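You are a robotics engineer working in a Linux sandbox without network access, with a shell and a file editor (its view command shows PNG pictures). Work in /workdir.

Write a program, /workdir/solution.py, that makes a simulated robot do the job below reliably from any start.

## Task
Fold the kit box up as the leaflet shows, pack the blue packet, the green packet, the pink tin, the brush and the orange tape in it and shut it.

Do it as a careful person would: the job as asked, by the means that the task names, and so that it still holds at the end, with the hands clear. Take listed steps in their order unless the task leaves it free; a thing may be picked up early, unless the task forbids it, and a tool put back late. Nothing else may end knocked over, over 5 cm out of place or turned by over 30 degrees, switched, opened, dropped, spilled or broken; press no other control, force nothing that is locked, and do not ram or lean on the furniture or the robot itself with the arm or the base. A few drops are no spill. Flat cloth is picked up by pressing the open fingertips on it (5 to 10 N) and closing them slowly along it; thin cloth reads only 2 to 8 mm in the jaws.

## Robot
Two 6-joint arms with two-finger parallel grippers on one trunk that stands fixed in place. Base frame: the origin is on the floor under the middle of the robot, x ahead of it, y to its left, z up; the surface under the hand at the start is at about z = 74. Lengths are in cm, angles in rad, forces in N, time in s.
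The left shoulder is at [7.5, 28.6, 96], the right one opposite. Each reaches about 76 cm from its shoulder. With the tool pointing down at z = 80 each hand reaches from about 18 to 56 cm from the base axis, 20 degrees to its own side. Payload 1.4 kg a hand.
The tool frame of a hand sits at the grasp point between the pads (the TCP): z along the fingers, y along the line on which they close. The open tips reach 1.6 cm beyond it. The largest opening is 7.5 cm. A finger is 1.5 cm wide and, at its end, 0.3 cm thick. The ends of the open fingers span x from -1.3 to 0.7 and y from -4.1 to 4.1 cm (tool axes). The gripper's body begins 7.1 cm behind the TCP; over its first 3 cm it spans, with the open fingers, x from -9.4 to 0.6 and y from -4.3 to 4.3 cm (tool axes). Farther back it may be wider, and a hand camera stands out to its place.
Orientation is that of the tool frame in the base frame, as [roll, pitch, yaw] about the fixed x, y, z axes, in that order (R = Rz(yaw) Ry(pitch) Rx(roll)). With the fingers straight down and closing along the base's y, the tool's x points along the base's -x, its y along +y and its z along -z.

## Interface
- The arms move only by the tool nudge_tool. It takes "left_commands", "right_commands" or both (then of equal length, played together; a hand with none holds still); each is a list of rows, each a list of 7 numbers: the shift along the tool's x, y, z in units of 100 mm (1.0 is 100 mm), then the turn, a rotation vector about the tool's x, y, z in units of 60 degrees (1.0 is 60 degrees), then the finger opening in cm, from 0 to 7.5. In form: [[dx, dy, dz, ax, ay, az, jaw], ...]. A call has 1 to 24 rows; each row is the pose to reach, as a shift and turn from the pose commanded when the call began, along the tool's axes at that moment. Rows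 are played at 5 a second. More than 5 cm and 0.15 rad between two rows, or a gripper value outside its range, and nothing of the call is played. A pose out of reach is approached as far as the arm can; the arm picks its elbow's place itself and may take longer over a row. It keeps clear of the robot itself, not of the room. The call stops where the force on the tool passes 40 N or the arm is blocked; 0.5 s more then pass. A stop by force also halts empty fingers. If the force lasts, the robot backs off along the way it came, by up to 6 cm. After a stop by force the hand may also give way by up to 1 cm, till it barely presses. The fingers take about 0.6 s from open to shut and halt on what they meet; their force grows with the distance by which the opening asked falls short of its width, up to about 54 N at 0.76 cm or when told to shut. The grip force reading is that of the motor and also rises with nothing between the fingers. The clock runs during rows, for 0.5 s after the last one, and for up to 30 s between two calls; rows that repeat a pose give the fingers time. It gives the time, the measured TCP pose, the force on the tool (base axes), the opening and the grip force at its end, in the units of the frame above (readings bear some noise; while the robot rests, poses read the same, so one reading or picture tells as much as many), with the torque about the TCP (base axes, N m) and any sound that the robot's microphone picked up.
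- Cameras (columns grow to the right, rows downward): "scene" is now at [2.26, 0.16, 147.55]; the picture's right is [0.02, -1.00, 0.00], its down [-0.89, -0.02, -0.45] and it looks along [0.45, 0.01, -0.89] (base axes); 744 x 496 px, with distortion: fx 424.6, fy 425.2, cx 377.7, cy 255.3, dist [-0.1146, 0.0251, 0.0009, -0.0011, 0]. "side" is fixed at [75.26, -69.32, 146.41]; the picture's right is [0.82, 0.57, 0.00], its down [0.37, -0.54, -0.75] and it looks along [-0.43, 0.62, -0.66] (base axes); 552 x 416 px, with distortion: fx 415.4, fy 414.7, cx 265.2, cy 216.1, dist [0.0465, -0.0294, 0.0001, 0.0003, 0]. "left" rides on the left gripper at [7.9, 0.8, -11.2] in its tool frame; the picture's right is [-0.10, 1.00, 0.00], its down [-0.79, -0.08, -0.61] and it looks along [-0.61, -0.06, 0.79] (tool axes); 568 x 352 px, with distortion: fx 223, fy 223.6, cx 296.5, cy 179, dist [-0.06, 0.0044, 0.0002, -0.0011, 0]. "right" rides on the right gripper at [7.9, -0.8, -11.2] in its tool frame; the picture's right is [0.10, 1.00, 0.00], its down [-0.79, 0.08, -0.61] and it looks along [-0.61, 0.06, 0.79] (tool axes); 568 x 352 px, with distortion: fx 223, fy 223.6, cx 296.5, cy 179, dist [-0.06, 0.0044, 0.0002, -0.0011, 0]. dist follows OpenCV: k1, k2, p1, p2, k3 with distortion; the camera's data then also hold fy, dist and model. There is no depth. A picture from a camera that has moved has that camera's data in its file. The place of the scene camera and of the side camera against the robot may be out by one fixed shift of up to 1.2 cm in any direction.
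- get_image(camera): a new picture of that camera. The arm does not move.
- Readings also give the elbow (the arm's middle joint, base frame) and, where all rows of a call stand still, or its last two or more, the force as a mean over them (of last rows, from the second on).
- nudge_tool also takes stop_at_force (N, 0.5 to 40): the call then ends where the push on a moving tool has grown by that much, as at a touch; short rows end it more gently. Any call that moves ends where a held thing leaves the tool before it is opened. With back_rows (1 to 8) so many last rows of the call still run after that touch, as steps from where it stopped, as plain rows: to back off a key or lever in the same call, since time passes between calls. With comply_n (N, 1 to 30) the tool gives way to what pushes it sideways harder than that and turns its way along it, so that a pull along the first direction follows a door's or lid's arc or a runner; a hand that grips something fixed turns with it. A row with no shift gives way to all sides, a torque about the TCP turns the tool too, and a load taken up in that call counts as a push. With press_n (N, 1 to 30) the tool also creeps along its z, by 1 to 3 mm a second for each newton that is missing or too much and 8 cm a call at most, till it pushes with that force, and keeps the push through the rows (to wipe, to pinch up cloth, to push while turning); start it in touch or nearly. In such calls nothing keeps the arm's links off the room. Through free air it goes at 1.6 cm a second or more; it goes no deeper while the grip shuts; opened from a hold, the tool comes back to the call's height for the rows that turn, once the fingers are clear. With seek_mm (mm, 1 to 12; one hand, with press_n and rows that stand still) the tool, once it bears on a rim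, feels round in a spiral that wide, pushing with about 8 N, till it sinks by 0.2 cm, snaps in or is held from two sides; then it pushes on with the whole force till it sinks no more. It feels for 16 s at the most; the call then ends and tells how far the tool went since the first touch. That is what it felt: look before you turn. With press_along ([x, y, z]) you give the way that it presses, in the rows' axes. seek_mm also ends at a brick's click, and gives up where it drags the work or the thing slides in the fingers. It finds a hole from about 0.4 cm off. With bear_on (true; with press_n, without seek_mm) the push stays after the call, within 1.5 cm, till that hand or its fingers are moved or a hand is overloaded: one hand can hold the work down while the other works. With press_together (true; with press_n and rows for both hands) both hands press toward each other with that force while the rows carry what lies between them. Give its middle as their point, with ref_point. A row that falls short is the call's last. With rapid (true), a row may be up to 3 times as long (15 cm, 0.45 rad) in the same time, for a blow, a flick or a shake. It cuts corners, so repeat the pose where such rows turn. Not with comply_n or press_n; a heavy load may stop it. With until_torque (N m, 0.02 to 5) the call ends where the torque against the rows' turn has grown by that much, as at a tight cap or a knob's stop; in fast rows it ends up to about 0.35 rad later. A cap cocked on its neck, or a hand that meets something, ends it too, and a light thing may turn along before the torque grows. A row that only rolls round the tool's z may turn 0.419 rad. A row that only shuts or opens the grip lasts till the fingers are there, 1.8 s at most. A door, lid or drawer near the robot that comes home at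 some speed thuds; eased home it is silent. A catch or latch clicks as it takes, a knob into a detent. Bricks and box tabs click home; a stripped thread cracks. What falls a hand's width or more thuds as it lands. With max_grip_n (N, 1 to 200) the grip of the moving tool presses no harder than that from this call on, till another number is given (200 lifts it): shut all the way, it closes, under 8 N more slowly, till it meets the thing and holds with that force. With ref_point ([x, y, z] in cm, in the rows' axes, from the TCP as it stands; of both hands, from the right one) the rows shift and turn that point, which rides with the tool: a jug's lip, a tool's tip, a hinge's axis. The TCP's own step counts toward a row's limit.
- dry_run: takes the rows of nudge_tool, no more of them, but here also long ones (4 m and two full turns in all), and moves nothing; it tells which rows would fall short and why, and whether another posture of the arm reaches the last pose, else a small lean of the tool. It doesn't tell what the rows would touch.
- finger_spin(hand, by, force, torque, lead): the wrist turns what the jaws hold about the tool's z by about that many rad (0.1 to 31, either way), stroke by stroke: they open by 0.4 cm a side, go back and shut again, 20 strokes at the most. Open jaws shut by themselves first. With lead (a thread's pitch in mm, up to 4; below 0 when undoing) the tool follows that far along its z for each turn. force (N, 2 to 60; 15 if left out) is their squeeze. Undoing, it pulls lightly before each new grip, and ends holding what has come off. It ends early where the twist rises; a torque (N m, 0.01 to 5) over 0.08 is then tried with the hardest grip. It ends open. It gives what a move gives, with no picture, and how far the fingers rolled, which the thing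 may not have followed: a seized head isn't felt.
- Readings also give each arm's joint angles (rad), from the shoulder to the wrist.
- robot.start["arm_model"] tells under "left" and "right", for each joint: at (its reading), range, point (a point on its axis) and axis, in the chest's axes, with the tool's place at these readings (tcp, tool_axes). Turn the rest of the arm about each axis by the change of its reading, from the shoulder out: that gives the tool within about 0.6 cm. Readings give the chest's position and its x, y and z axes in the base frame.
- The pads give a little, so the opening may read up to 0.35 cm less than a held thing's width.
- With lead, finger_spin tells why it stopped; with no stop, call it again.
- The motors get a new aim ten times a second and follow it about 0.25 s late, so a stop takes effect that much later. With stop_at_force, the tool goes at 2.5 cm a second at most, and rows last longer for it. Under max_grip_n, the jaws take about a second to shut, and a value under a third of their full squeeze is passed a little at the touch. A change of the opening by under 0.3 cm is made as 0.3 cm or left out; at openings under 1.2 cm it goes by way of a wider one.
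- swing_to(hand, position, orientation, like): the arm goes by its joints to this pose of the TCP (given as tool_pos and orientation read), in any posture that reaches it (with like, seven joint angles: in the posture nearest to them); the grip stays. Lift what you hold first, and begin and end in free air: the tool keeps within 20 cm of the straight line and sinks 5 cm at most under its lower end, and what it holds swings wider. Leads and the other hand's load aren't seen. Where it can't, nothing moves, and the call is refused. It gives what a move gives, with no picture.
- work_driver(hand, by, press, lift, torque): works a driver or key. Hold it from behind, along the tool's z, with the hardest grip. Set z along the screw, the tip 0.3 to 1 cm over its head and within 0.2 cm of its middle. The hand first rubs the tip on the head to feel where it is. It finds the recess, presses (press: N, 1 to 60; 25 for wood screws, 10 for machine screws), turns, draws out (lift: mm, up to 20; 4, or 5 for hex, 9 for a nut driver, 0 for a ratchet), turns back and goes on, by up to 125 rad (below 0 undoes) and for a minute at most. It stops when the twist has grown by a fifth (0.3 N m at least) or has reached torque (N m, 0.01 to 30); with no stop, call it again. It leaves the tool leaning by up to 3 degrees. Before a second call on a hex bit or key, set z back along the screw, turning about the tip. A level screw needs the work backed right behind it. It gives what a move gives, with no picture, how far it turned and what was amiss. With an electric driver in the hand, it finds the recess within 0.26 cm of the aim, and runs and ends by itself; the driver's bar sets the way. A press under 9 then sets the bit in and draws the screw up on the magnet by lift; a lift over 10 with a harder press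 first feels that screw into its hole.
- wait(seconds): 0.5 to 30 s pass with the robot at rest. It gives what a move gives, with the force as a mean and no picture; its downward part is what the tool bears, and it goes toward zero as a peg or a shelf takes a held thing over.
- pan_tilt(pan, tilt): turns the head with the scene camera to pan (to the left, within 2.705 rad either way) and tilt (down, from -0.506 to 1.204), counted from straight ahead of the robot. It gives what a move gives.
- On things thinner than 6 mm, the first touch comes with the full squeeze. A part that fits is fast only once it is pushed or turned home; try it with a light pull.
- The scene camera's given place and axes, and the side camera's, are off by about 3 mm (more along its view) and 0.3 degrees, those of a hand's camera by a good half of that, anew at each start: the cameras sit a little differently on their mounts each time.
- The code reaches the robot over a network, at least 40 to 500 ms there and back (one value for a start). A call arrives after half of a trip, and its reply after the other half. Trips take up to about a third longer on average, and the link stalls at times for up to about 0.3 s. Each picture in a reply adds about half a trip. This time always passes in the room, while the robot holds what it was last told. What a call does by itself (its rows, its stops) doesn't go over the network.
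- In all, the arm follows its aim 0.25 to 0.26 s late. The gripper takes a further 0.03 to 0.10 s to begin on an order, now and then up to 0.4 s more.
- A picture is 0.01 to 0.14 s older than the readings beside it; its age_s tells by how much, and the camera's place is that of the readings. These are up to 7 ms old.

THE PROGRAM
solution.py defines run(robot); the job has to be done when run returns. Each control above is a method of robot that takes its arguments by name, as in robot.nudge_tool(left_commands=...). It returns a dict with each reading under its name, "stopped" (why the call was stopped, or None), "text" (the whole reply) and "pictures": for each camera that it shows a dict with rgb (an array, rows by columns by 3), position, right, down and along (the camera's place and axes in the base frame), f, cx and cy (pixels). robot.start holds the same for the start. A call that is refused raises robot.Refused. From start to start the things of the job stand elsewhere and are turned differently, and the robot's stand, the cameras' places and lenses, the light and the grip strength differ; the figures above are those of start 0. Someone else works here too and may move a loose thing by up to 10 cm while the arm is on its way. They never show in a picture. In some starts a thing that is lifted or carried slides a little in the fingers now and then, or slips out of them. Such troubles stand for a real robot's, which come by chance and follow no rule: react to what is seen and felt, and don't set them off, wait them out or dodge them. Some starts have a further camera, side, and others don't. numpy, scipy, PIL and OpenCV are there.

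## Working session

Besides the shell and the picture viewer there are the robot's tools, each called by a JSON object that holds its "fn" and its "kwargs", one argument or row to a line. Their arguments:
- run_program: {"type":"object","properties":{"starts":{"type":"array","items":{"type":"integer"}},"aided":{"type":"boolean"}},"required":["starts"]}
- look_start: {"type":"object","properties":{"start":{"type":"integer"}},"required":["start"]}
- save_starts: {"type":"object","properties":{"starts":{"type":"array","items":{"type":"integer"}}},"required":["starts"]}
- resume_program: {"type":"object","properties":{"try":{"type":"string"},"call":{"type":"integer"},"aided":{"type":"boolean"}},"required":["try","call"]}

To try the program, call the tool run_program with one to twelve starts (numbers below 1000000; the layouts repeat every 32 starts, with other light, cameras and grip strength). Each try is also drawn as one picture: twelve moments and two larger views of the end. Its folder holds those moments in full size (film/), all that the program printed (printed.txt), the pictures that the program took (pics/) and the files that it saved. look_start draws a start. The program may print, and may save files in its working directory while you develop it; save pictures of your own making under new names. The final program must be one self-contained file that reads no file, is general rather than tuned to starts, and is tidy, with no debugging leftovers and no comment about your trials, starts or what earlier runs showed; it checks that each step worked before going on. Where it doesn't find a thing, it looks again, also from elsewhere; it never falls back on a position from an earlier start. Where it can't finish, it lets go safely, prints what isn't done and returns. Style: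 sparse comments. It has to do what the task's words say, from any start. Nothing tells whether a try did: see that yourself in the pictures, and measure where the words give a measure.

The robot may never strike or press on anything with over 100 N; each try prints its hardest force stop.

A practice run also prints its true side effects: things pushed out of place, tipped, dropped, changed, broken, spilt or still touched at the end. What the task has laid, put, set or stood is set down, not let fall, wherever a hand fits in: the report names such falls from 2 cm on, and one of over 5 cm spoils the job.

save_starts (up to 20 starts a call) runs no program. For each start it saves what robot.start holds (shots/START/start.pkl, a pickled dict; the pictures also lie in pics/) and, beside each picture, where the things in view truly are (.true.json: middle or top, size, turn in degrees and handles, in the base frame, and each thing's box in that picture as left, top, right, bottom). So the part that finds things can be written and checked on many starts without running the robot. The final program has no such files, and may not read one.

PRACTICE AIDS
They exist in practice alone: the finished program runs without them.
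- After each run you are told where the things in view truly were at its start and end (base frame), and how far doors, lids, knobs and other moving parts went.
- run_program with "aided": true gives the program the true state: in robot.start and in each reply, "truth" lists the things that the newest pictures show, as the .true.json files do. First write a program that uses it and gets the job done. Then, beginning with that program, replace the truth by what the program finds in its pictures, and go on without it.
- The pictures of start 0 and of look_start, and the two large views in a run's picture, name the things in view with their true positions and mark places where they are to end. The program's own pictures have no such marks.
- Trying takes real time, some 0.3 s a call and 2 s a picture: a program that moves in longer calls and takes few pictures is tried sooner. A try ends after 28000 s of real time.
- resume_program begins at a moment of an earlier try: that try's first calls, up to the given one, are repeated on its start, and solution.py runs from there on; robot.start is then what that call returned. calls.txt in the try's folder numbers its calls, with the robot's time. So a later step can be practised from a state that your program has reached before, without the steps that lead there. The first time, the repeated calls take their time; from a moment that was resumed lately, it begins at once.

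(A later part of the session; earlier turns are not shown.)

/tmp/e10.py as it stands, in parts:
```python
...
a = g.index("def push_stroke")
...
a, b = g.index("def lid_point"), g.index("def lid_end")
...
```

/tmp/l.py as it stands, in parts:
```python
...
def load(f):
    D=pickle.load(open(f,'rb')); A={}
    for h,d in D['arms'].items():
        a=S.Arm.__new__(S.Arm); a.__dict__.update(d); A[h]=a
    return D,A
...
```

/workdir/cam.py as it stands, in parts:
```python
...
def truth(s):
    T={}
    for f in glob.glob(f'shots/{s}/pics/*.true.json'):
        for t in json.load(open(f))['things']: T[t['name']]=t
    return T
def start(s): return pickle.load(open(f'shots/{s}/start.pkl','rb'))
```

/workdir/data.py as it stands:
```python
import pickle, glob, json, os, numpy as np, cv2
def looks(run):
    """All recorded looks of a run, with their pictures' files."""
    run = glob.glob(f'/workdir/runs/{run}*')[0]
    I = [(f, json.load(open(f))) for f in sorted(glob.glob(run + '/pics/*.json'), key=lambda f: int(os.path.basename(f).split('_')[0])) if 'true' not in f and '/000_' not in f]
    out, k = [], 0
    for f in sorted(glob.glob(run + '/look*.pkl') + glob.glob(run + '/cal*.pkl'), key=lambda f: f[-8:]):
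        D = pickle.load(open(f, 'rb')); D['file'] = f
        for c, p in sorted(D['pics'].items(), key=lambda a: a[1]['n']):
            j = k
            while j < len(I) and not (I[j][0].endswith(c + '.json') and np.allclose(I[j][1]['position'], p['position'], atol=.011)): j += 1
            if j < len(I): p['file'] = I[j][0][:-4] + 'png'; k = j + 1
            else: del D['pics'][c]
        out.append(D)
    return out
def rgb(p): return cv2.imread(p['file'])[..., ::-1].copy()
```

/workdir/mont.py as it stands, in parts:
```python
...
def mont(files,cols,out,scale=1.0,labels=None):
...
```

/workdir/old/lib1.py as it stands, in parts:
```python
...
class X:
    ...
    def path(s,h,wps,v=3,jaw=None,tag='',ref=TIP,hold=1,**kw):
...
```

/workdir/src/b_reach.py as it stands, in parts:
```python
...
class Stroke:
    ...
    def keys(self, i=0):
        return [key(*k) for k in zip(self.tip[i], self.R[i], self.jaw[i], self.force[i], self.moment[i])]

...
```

```bash
cd /workdir; cat > /tmp/pick.py <<'E'
import sys; sys.path.insert(0,'/workdir')
from data import *
for r in ['034','036','037','040','042','045','046','048','051','052','056','060','061']:
    try:
        L=looks(r)
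    except Exception as e:
        print(r,'ERR',e); continue
    print(r,len(L), ' '.join(os.path.basename(D['file'])[:-4].replace('look0','').replace('cal00','c')+':'+','.join(D.get('names',())[:1]) for D in L if D.get('names'))[:700])
E
python3 /tmp/pick.py; cat cam.py; cat mont.py; python3 -c "
import pickle,json
s=pickle.load(open('shots/0/start.pkl','rb')); print(s.keys()); print({k:v for k,v in s['pictures']['scene'].items() if k!='rgb'}); print(s['text'][:1500])"
```

```text
034 117 049:side- 061:side- 073:side- 085:side- 097:side- 117:side- 140:side+ 152:side+ 163:side+ 188:back ear+ 204:back ear- 220:front ear+ 246:front ear- 261:inner 277:front 309:front 341:front 373:front 405:front 437:front 469:front
036 19 193:side+ 222:side-
037 66 196:side+ 235:side- 268:back ear+ 294:back ear- 311:front ear+ 337:front ear- 352:inner 368:front 400:front 432:front
040 61 196:side+ 233:side- 268:back ear+ 292:back ear+ 317:back ear- 333:back ear- 360:front ear+ 385:front ear- 400:inner 437:front 448:front
042 54 196:side+ 233:side- 247:inner 259:inner 271:inner 283:inner 307:back ear+
045 30 307:back ear+ 332:back ear+
046 42 308:back ear+ 333:back ear+ 359:back ear- 375:back ear- 402:front ear+ 427:front ear- 464:front 482:front 503:front 514:front
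048 31 524:wing+ 536:wing+ 548:wing+ 559:wing+ 584:wing- 595:wing- 607:flap 618:flap 632:wing+ 646:wing- 660:flap
051 61 484:front 507:front 522:wing+ 534:wing+ 545:wing+ 567:wing- 579:wing- 590:wing- 602:flap 613:flap 627:wing+ 641:wing- 655:flap
052 22 
056 16 
060 30 604:flap 617:flap 633:wing+ 650:wing-
061 20 
import numpy as np, cv2, json, pickle, glob
def project(p,P):
    P=np.asarray(P,float); d=P-np.asarray(p['position'])
    x=d@np.asarray(p['right']); y=d@np.asarray(p['down']); z=d@np.asarray(p['along'])
    x=x/z;y=y/z;k1,k2,p1,p2,k3=p['dist'];r=x*x+y*y
    g=1+k1*r+k2*r*r+k3*r**3
    xd=x*g+2*p1*x*y+p2*(r+2*x*x); yd=y*g+p1*(r+2*y*y)+2*p2*x*y
    return np.stack([p['f']*xd+p['cx'],p['fy']*yd+p['cy']],-1)
def truth(s):
    T={}
    for f in glob.glob(f'shots/{s}/pics/*.true.json'):
        for t in json.load(open(f))['things']: T[t['name']]=t
    return T
def start(s): return pickle.load(open(f'shots/{s}/start.pkl','rb'))
import cv2,sys,numpy as np
def mont(files,cols,out,scale=1.0,labels=None):
    ims=[cv2.imread(f) if isinstance(f,str) else f for f in files]
    ims=[cv2.resize(i,None,fx=scale,fy=scale,interpolation=cv2.INTER_AREA if scale<1 else cv2.INTER_CUBIC) for i in ims]
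    h=max(i.shape[0] for i in ims);w=max(i.shape[1] for i in ims)
    rows=(len(ims)+cols-1)//cols
    M=np.zeros((rows*h,cols*w,3),np.uint8)
    for k,i in enumerate(ims):
        r,c=divmod(k,cols)
        M[r*h:r*h+i.shape[0],c*w:c*w+i.shape[1]]=i
        t=labels[k] if labels else (files[k][-28:] if isinstance(files[k],str) else str(k))
        cv2.putText(M,str(t),(c*w+3,r*h+14),0,0.45,(0,255,255),1)
    cv2.imwrite(out,M)
if __name__=='__main__':
    mont(sys.argv[4:],int(sys.argv[2]),sys.argv[1],float(sys.argv[3]))
dict_keys(['stopped', 'text', 'clock', 'left_tool_pos', 'left_orientation', 'left_contact_force', 'left_wrist_torque', 'left_grip_width', 'left_finger_force', 'left_joint angles', 'left_elbow', 'right_tool_pos', 'right_orientation', 'right_contact_force', 'right_wrist_torque', 'right_grip_width', 'right_finger_force', 'right_joint angles', 'right_elbow', 'chest position', 'chest axes', 'head pan, tilt', 'pictures', 'arm_model'])
{'position': array([  2.26,   0.16, 147.55]), 'right': array([ 0.0233, -0.9997,  0.    ]), 'down': array([-0.8905, -0.0207, -0.4545]), 'along': array([ 0.4544,  0.0106, -0.8907]), 'f': 424.6, 'cx': 377.7, 'cy': 255.3, 'fy': 425.2, 'dist': array([-0.1146,  0.0251,  0.0009, -0.0011,  0.    ]), 'model': 'radial', 'age_s': 0.022}
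clock: 0.0
left_tool_pos: [26.62, 6.48, 100.03]
left_orientation: [3.138, 0.003, 3.131]
left_contact_force: [0.0, -0.1, -0.5]
left_wrist_torque: [0.01, 0.01, 0.02]
left_grip_width: 7.5
left_finger_force: 0.1
left_joint angles: [0.757, 0.278, 0.0, 1.426, 1.436, 1.576, 0.749]
left_elbow: [12.69, 23.61, 121.41]
right_tool_pos: [37.51, -30.32, 95.01]
right_orientation: [3.133, 0.004, -3.126]
right_contact_force: [-1.0, 0.4, 0.3]
right_wrist_torque: [0.01, 0.02, -0.04]
right_grip_width: 7.5
right_finger_force: 0.0
right_joint angles: [-0.01, 0.335, 0.0, 1.552, 1.253, 1.562, -0.026]
right_elbow: [16.7, -30.09, 120.91]
chest position: [0.0, 0.02, 95.98]
chest axes: [[1.0, 0.0, 0.0], [0.0, 1.0, 0.0], [0.0, 0.0, 1.0]]
head pan, tilt: [0.023, 1.1]
```

```bash
cd /workdir; cat > /tmp/pick.py <<'E'
import sys; sys.path.insert(0,'/workdir')
from data import *
from mont import mont
fs=[];lb=[]
for r,ns in (('034',(49,85,163)),('046',(333,427,464)),('051',(507,522,579)),('060',(617,))):
    for D in looks(r):
        if int(D['file'][-8:-4]) in ns and 'look' in D['file']:
            im=[rgb(D['pics'][c])[...,::-1] for c in D['pics'] if c!='side']
            im[0]=im[0][60:412,130:698]
            fs.append(np.vstack(im) if len(im)>1 else im[0]); lb.append(r+' '+D['file'][-8:-4]+' '+str(D['names'][:1]))
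mont(fs,5,'/workdir/v/a.png',.7,lb)
E
python3 /tmp/pick.py
```

```text
(no output)
```

View /workdir/v/a.png

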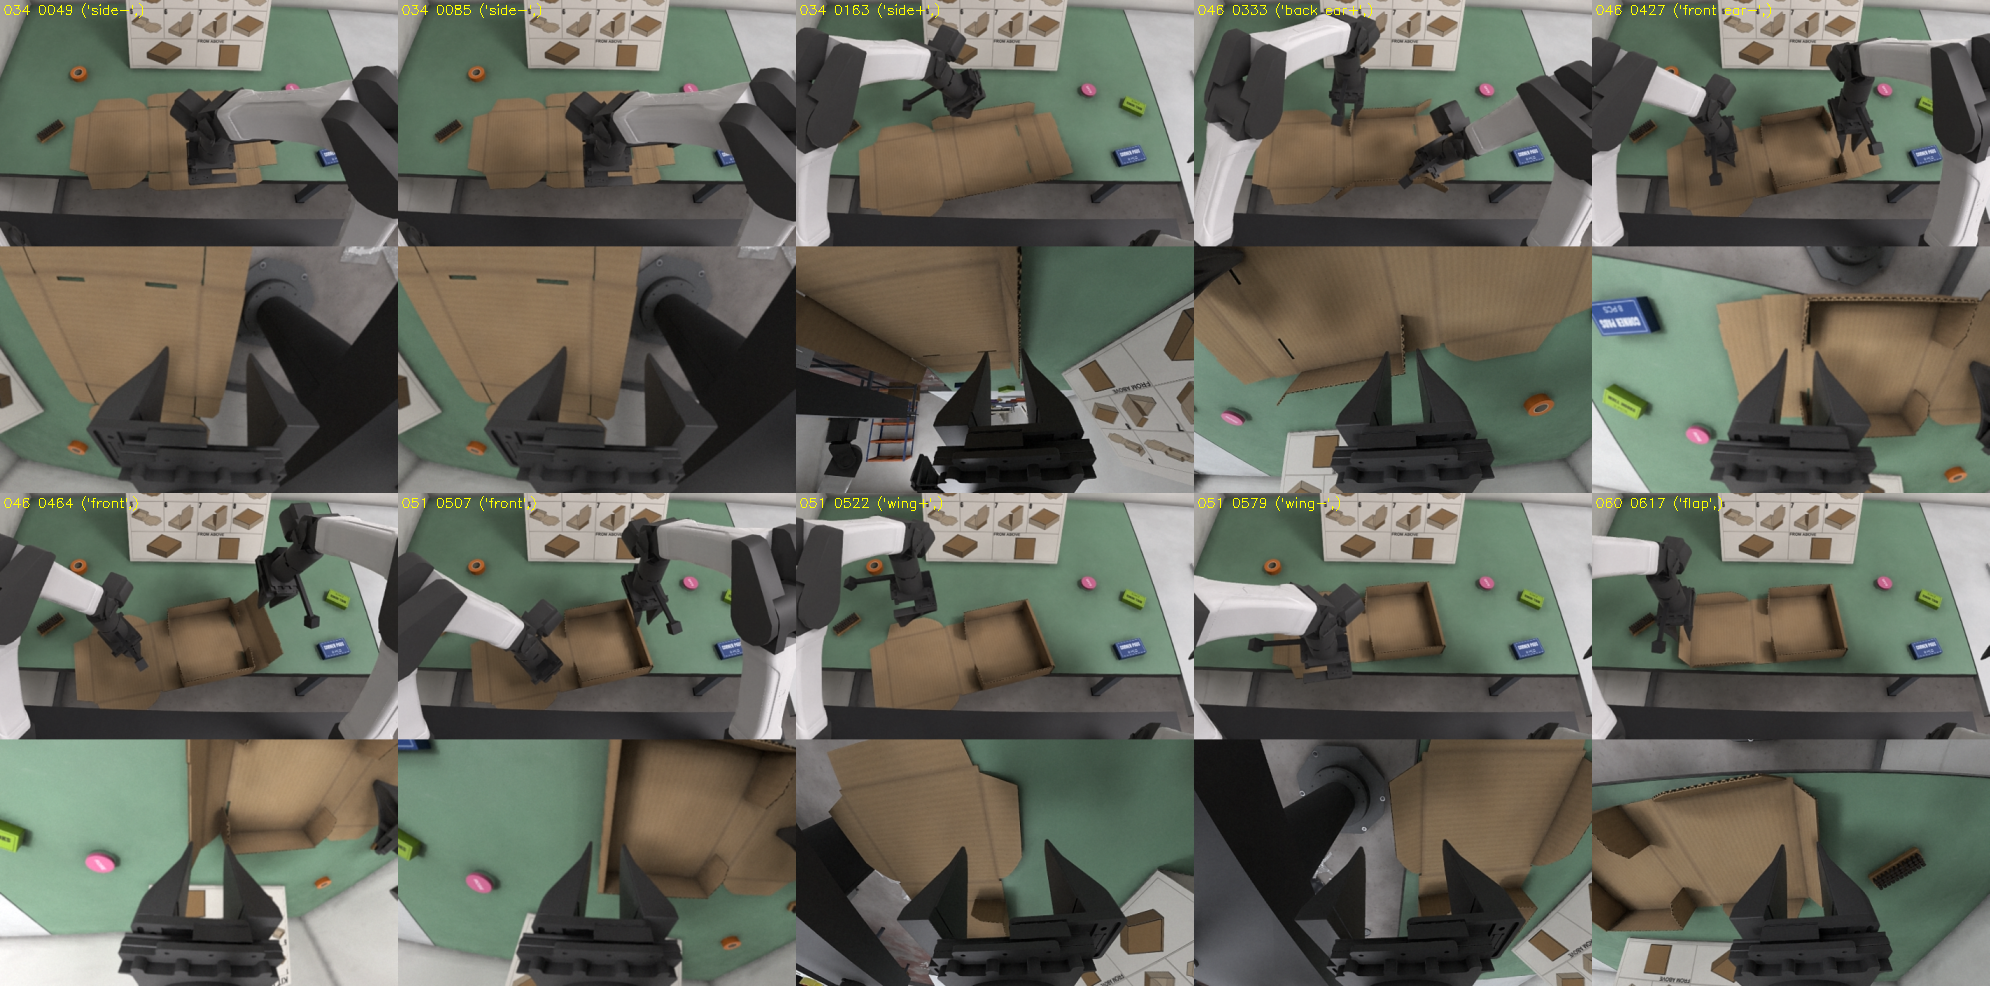

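```bash
cd /workdir; cat > /tmp/pick.py <<'E'
import sys; sys.path.insert(0,'/workdir')
from data import *
np.set_printoptions(precision=1,suppress=True,linewidth=200)
for r in ['034','042','046','051','060','061']:
    last={}
    for D in looks(r):
        if r=='034' and int(D['file'][-8:-4])>165: break
        A=D['angle']; ch={n:round(a) for n,a in A.items() if abs(a-last.get(n,0))>2.5}
        last.update(ch)
        if ch: print(r,D['file'][-8:-4],D.get('names',())[:1],list(D['pics']),ch)
E
python3 /tmp/pick.py | cut -c1-230; python3 -c "
from cam import *
T=truth(27)
for n,t in T.items():
    if not n.startswith('kit box '): print(n,{k:v for k,v in t.items() if k not in('name','box')})
"
```

```text
034 0085 ('side-',) ['scene', 'right'] {'side-': 14}
034 0097 ('side-',) ['scene', 'right'] {'side-': 25}
034 0117 ('side-',) ['scene', 'left'] {'side-': 75}
034 0140 ('side+',) ['scene', 'left'] {'side+': 11}
034 0152 ('side+',) ['scene', 'left'] {'side+': 23}
034 0163 ('side+',) ['scene', 'left'] {'side+': 75}
042 0167 () ['scene', 'left'] {'side+': 75, 'side-': 74}
042 0178 () ['scene', 'right'] {'side+': 92}
042 0181 () ['scene', 'right'] {'side+': 118}
042 0184 () ['scene', 'right'] {'side+': 136, 'front ear+': -3}
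042 0187 () ['scene', 'right'] {'side+': 144, 'front ear+': -19}
042 0190 () ['scene', 'right'] {'side+': 158, 'front ear+': -63}
042 0196 ('side+',) ['scene', 'right'] {'side+': 90, 'front ear+': -33}
042 0201 () ['scene', 'left'] {'back ear+': -36}
042 0215 () ['scene', 'right'] {'side-': 90}
042 0218 () ['scene', 'right'] {'side-': 109}
042 0221 () ['scene', 'right'] {'side-': 136}
042 0224 () ['scene', 'right'] {'side-': 145, 'front ear-': -22, 'back ear-': -22}
042 0227 () ['scene', 'right'] {'side-': 156, 'front ear-': -57, 'back ear-': -63}
042 0230 () ['scene', 'right'] {'back ear-': -66}
042 0233 ('side-',) ['scene', 'right'] {'side-': 90, 'front ear-': -29, 'back ear-': -33}
042 0247 ('inner',) ['scene', 'right'] {'top': 4}
042 0271 ('inner',) ['scene', 'right'] {'top': 9}
042 0283 ('inner',) ['scene', 'right'] {'inner': 4}
042 0307 ('back ear+',) ['scene', 'left'] {'back ear+': 76}
042 0317 () ['scene', 'right'] {'side-': 87}
046 0287 () ['scene', 'right'] {'top': 10, 'inner': 4, 'side+': 90, 'front ear+': -33, 'back ear+': -36, 'side-': 90, 'front ear-': -29, 'back ear-': -33}
046 0308 ('back ear+',) ['scene', 'left'] {'back ear+': 65}
046 0319 () ['scene', 'right'] {'side-': 87}
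046 0333 ('back ear+',) ['scene', 'left'] {'back ear+': 81}
046 0359 ('back ear-',) ['scene', 'left'] {'side-': 90, 'back ear-': 49}
046 0375 ('back ear-',) ['scene', 'left'] {'back ear-': 84}
046 0402 ('front ear+',) ['scene', 'right'] {'front ear+': 81}
046 0412 () ['scene', 'right'] {'side-': 87}
046 0427 ('front ear-',) ['scene', 'right'] {'front ear-': 84}
046 0433 () ['scene', 'left'] {'side-': 91}
046 0464 ('front',) ['scene', 'right'] {'front': 42, 'top': 15, 'inner': 7, 'front ear-': 89}
046 0479 () ['scene', 'right'] {'front': 89, 'top': 95, 'inner': 66, 'front ear+': 90}
046 0482 ('front',) ['scene', 'right'] {'front': 81, 'top': 75, 'inner': 45, 'back': 3, 'lid': 5}
046 0485 () ['scene', 'right'] {'front': 50, 'top': 53, 'inner': 33, 'back': 0, 'lid': 0, 'front ear+': 87}
046 0500 () ['scene', 'right'] {'front': 0, 'top': 70, 'front ear+': 81, 'front ear-': 84}
046 0503 ('front',) ['scene', 'right'] {'front': 25, 'top': 54}
046 0514 ('front',) ['scene', 'right'] {'top': 42, 'inner': 25, 'front ear+': 85}
051 0433 () ['scene', 'left'] {'top': 10, 'inner': 4, 'side+': 91, 'front ear+': 81, 'back ear+': 81, 'side-': 91, 'front ear-': 84, 'back ear-': 84}
051 0484 ('front',) ['scene', 'right'] {'front': 41, 'top': 16, 'inner': 7}
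051 0507 ('front',) ['scene', 'right'] {'front': 90, 'top': 80, 'inner': 99, 'front ear+': 90, 'front ear-': 90}
051 0522 ('wing+',) ['scene', 'left'] {'wing+': 10}
051 0534 ('wing+',) ['scene', 'left'] {'wing+': 18}
051 0545 ('wing+',) ['scene', 'left'] {'wing+': 78}
051 0567 ('wing-',) ['scene', 'left'] {'wing-': 13}
051 0579 ('wing-',) ['scene', 'left'] {'wing-': 26}
051 0590 ('wing-',) ['scene', 'left'] {'wing-': 75}
051 0602 ('flap',) ['scene', 'left'] {'flap': 16}
051 0613 ('flap',) ['scene', 'left'] {'flap': 79, 'back ear+': 74}
051 0627 ('wing+',) ['scene', 'left'] {'wing+': 93}
051 0641 ('wing-',) ['scene', 'left'] {'wing-': 92}
051 0655 ('flap',) ['scene', 'left'] {'flap': 92}
051 0675 () ['scene', 'left'] {'lid': 11}
051 0678 () ['scene', 'left'] {'lid': 36}
051 0699 () ['scene', 'right'] {'lid': 8}
060 0594 () ['scene', 'left', 'side'] {'front': 90, 'top': 79, 'inner': 100, 'side+': 90, 'front ear+': 90, 'back ear+': 80, 'wing+': 78, 'side-': 90, 'front ear-': 90, 'back ear-': 83, 'wing-': 75}
060 0604 ('flap',) ['scene', 'left', 'side'] {'flap': 13}
060 0617 ('flap',) ['scene', 'left', 'side'] {'flap': 59}
060 0633 ('wing+',) ['scene', 'left', 'side'] {'wing+': 92}
060 0650 ('wing-',) ['scene', 'left', 'side'] {'wing-': 92}
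060 0670 () ['scene', 'left', 'side'] {'top': 83, 'back': 54, 'lid': 12, 'back ear-': 87}
060 0674 () ['scene', 'left', 'side'] {'back': 9, 'lid': 7, 'back ear-': 84}
060 0684 () ['scene', 'right', 'side'] {'back': 90, 'lid': 27}
060 0692 () ['scene', 'right', 'side'] {'top': 80, 'lid': 56, 'back ear+': 90}
060 0696 () ['scene', 'right', 'side'] {'back ear-': 90}
060 0701 () ['scene', 'left', 'side'] {'lid': 62}
060 0712 () ['scene', 'left', 'side'] {'lid': 66, 'flap': 62}
060 0718 () ['scene', 'left', 'side'] {'flap': 68}
060 0725 () ['scene', 'left', 'side'] {'flap': 92}
060 0732 () ['scene', 'left', 'side'] {'lid': 70}
060 0736 () ['scene', 'left', 'side'] {'lid': 75, 'flap': 84}
060 0740 () ['scene', 'left', 'side'] {'lid': 86, 'flap': 38}
060 0744 () ['scene', 'left', 'side'] {'flap': 11}
060 0748 () ['scene', 'left', 'side'] {'flap': 23}
060 0753 () ['scene', 'left', 'side'] {'back': 84, 'lid': 69, 'flap': 33}
061 0657 () ['scene', 'right', 'side'] {'front': 90, 'top': 79, 'inner': 100, 'flap': 59, 'side+': 90, 'front ear+': 90, 'back ear+': 80, 'wing+': 92, 'side-': 90, 'front ear-': 90, 'back ear-': 83, 'wing-': 92}
061 0670 () ['scene', 'left', 'side'] {'top': 83, 'back': 54, 'lid': 12, 'back ear-': 87}
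061 0674 () ['scene', 'left', 'side'] {'top': 80, 'back': 10, 'lid': 8, 'back ear-': 84}
061 0684 () ['scene', 'right', 'side'] {'back': 89, 'lid': 29}
061 0692 () ['scene', 'right', 'side'] {'lid': 56, 'back ear+': 90}
061 0696 () ['scene', 'right', 'side'] {'back ear-': 90}
061 0701 () ['scene', 'left', 'side'] {'lid': 62}
061 0713 () ['scene', 'left', 'side'] {'flap': 69}
061 0719 () ['scene', 'left', 'side'] {'lid': 65, 'flap': 89}
061 0724 () ['scene', 'left', 'side'] {'lid': 68, 'flap': 102}
061 0728 () ['scene', 'left', 'side'] {'lid': 74, 'flap': 99}
061 0732 () ['scene', 'left', 'side'] {'lid': 77, 'flap': 96}
061 0736 () ['scene', 'left', 'side'] {'lid': 89, 'flap': 90}
061 0740 () ['scene', 'left', 'side'] {'lid': 94, 'flap': 85}
kit box {'centre': [44.3, -5.6, 74.1], 'size': [20.3, 18.3, 0.3], 'yaw': 5.0, 'tilt': 0, 'foot_top_z': [74.0, 74.3]}
blue packet {'centre': [36.0, -42.2, 74.9], 'size': [8.0, 4.5, 1.8], 'yaw': -77.0, 'tilt': 0, 'foot_top_z': [74.0, 75.8]}
green packet {'centre': [52.5, -47.4, 74.9], 'size': [6.5, 4.0, 1.8], 'yaw': 61.0, 'tilt': 0, 'foot_top_z': [74.0, 75.8]}
pink tin {'centre': [57.8, -34.0, 74.8], 'size': [4.6, 4.6, 1.7], 'yaw': 19.0, 'tilt': 0, 'foot_top_z': [74.0, 75.7]}
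brush {'centre': [42.0, 37.0, 74.9], 'size': [8.0, 3.0, 1.9], 'yaw': -46.0, 'tilt': 0, 'foot_top_z': [74.0, 75.9]}
orange tape {'centre': [62.8, 32.6, 74.9], 'size': [5.0, 5.0, 1.8], 'yaw': -150.0, 'tilt': 0, 'foot_top_z': [74.0, 75.8]}
```

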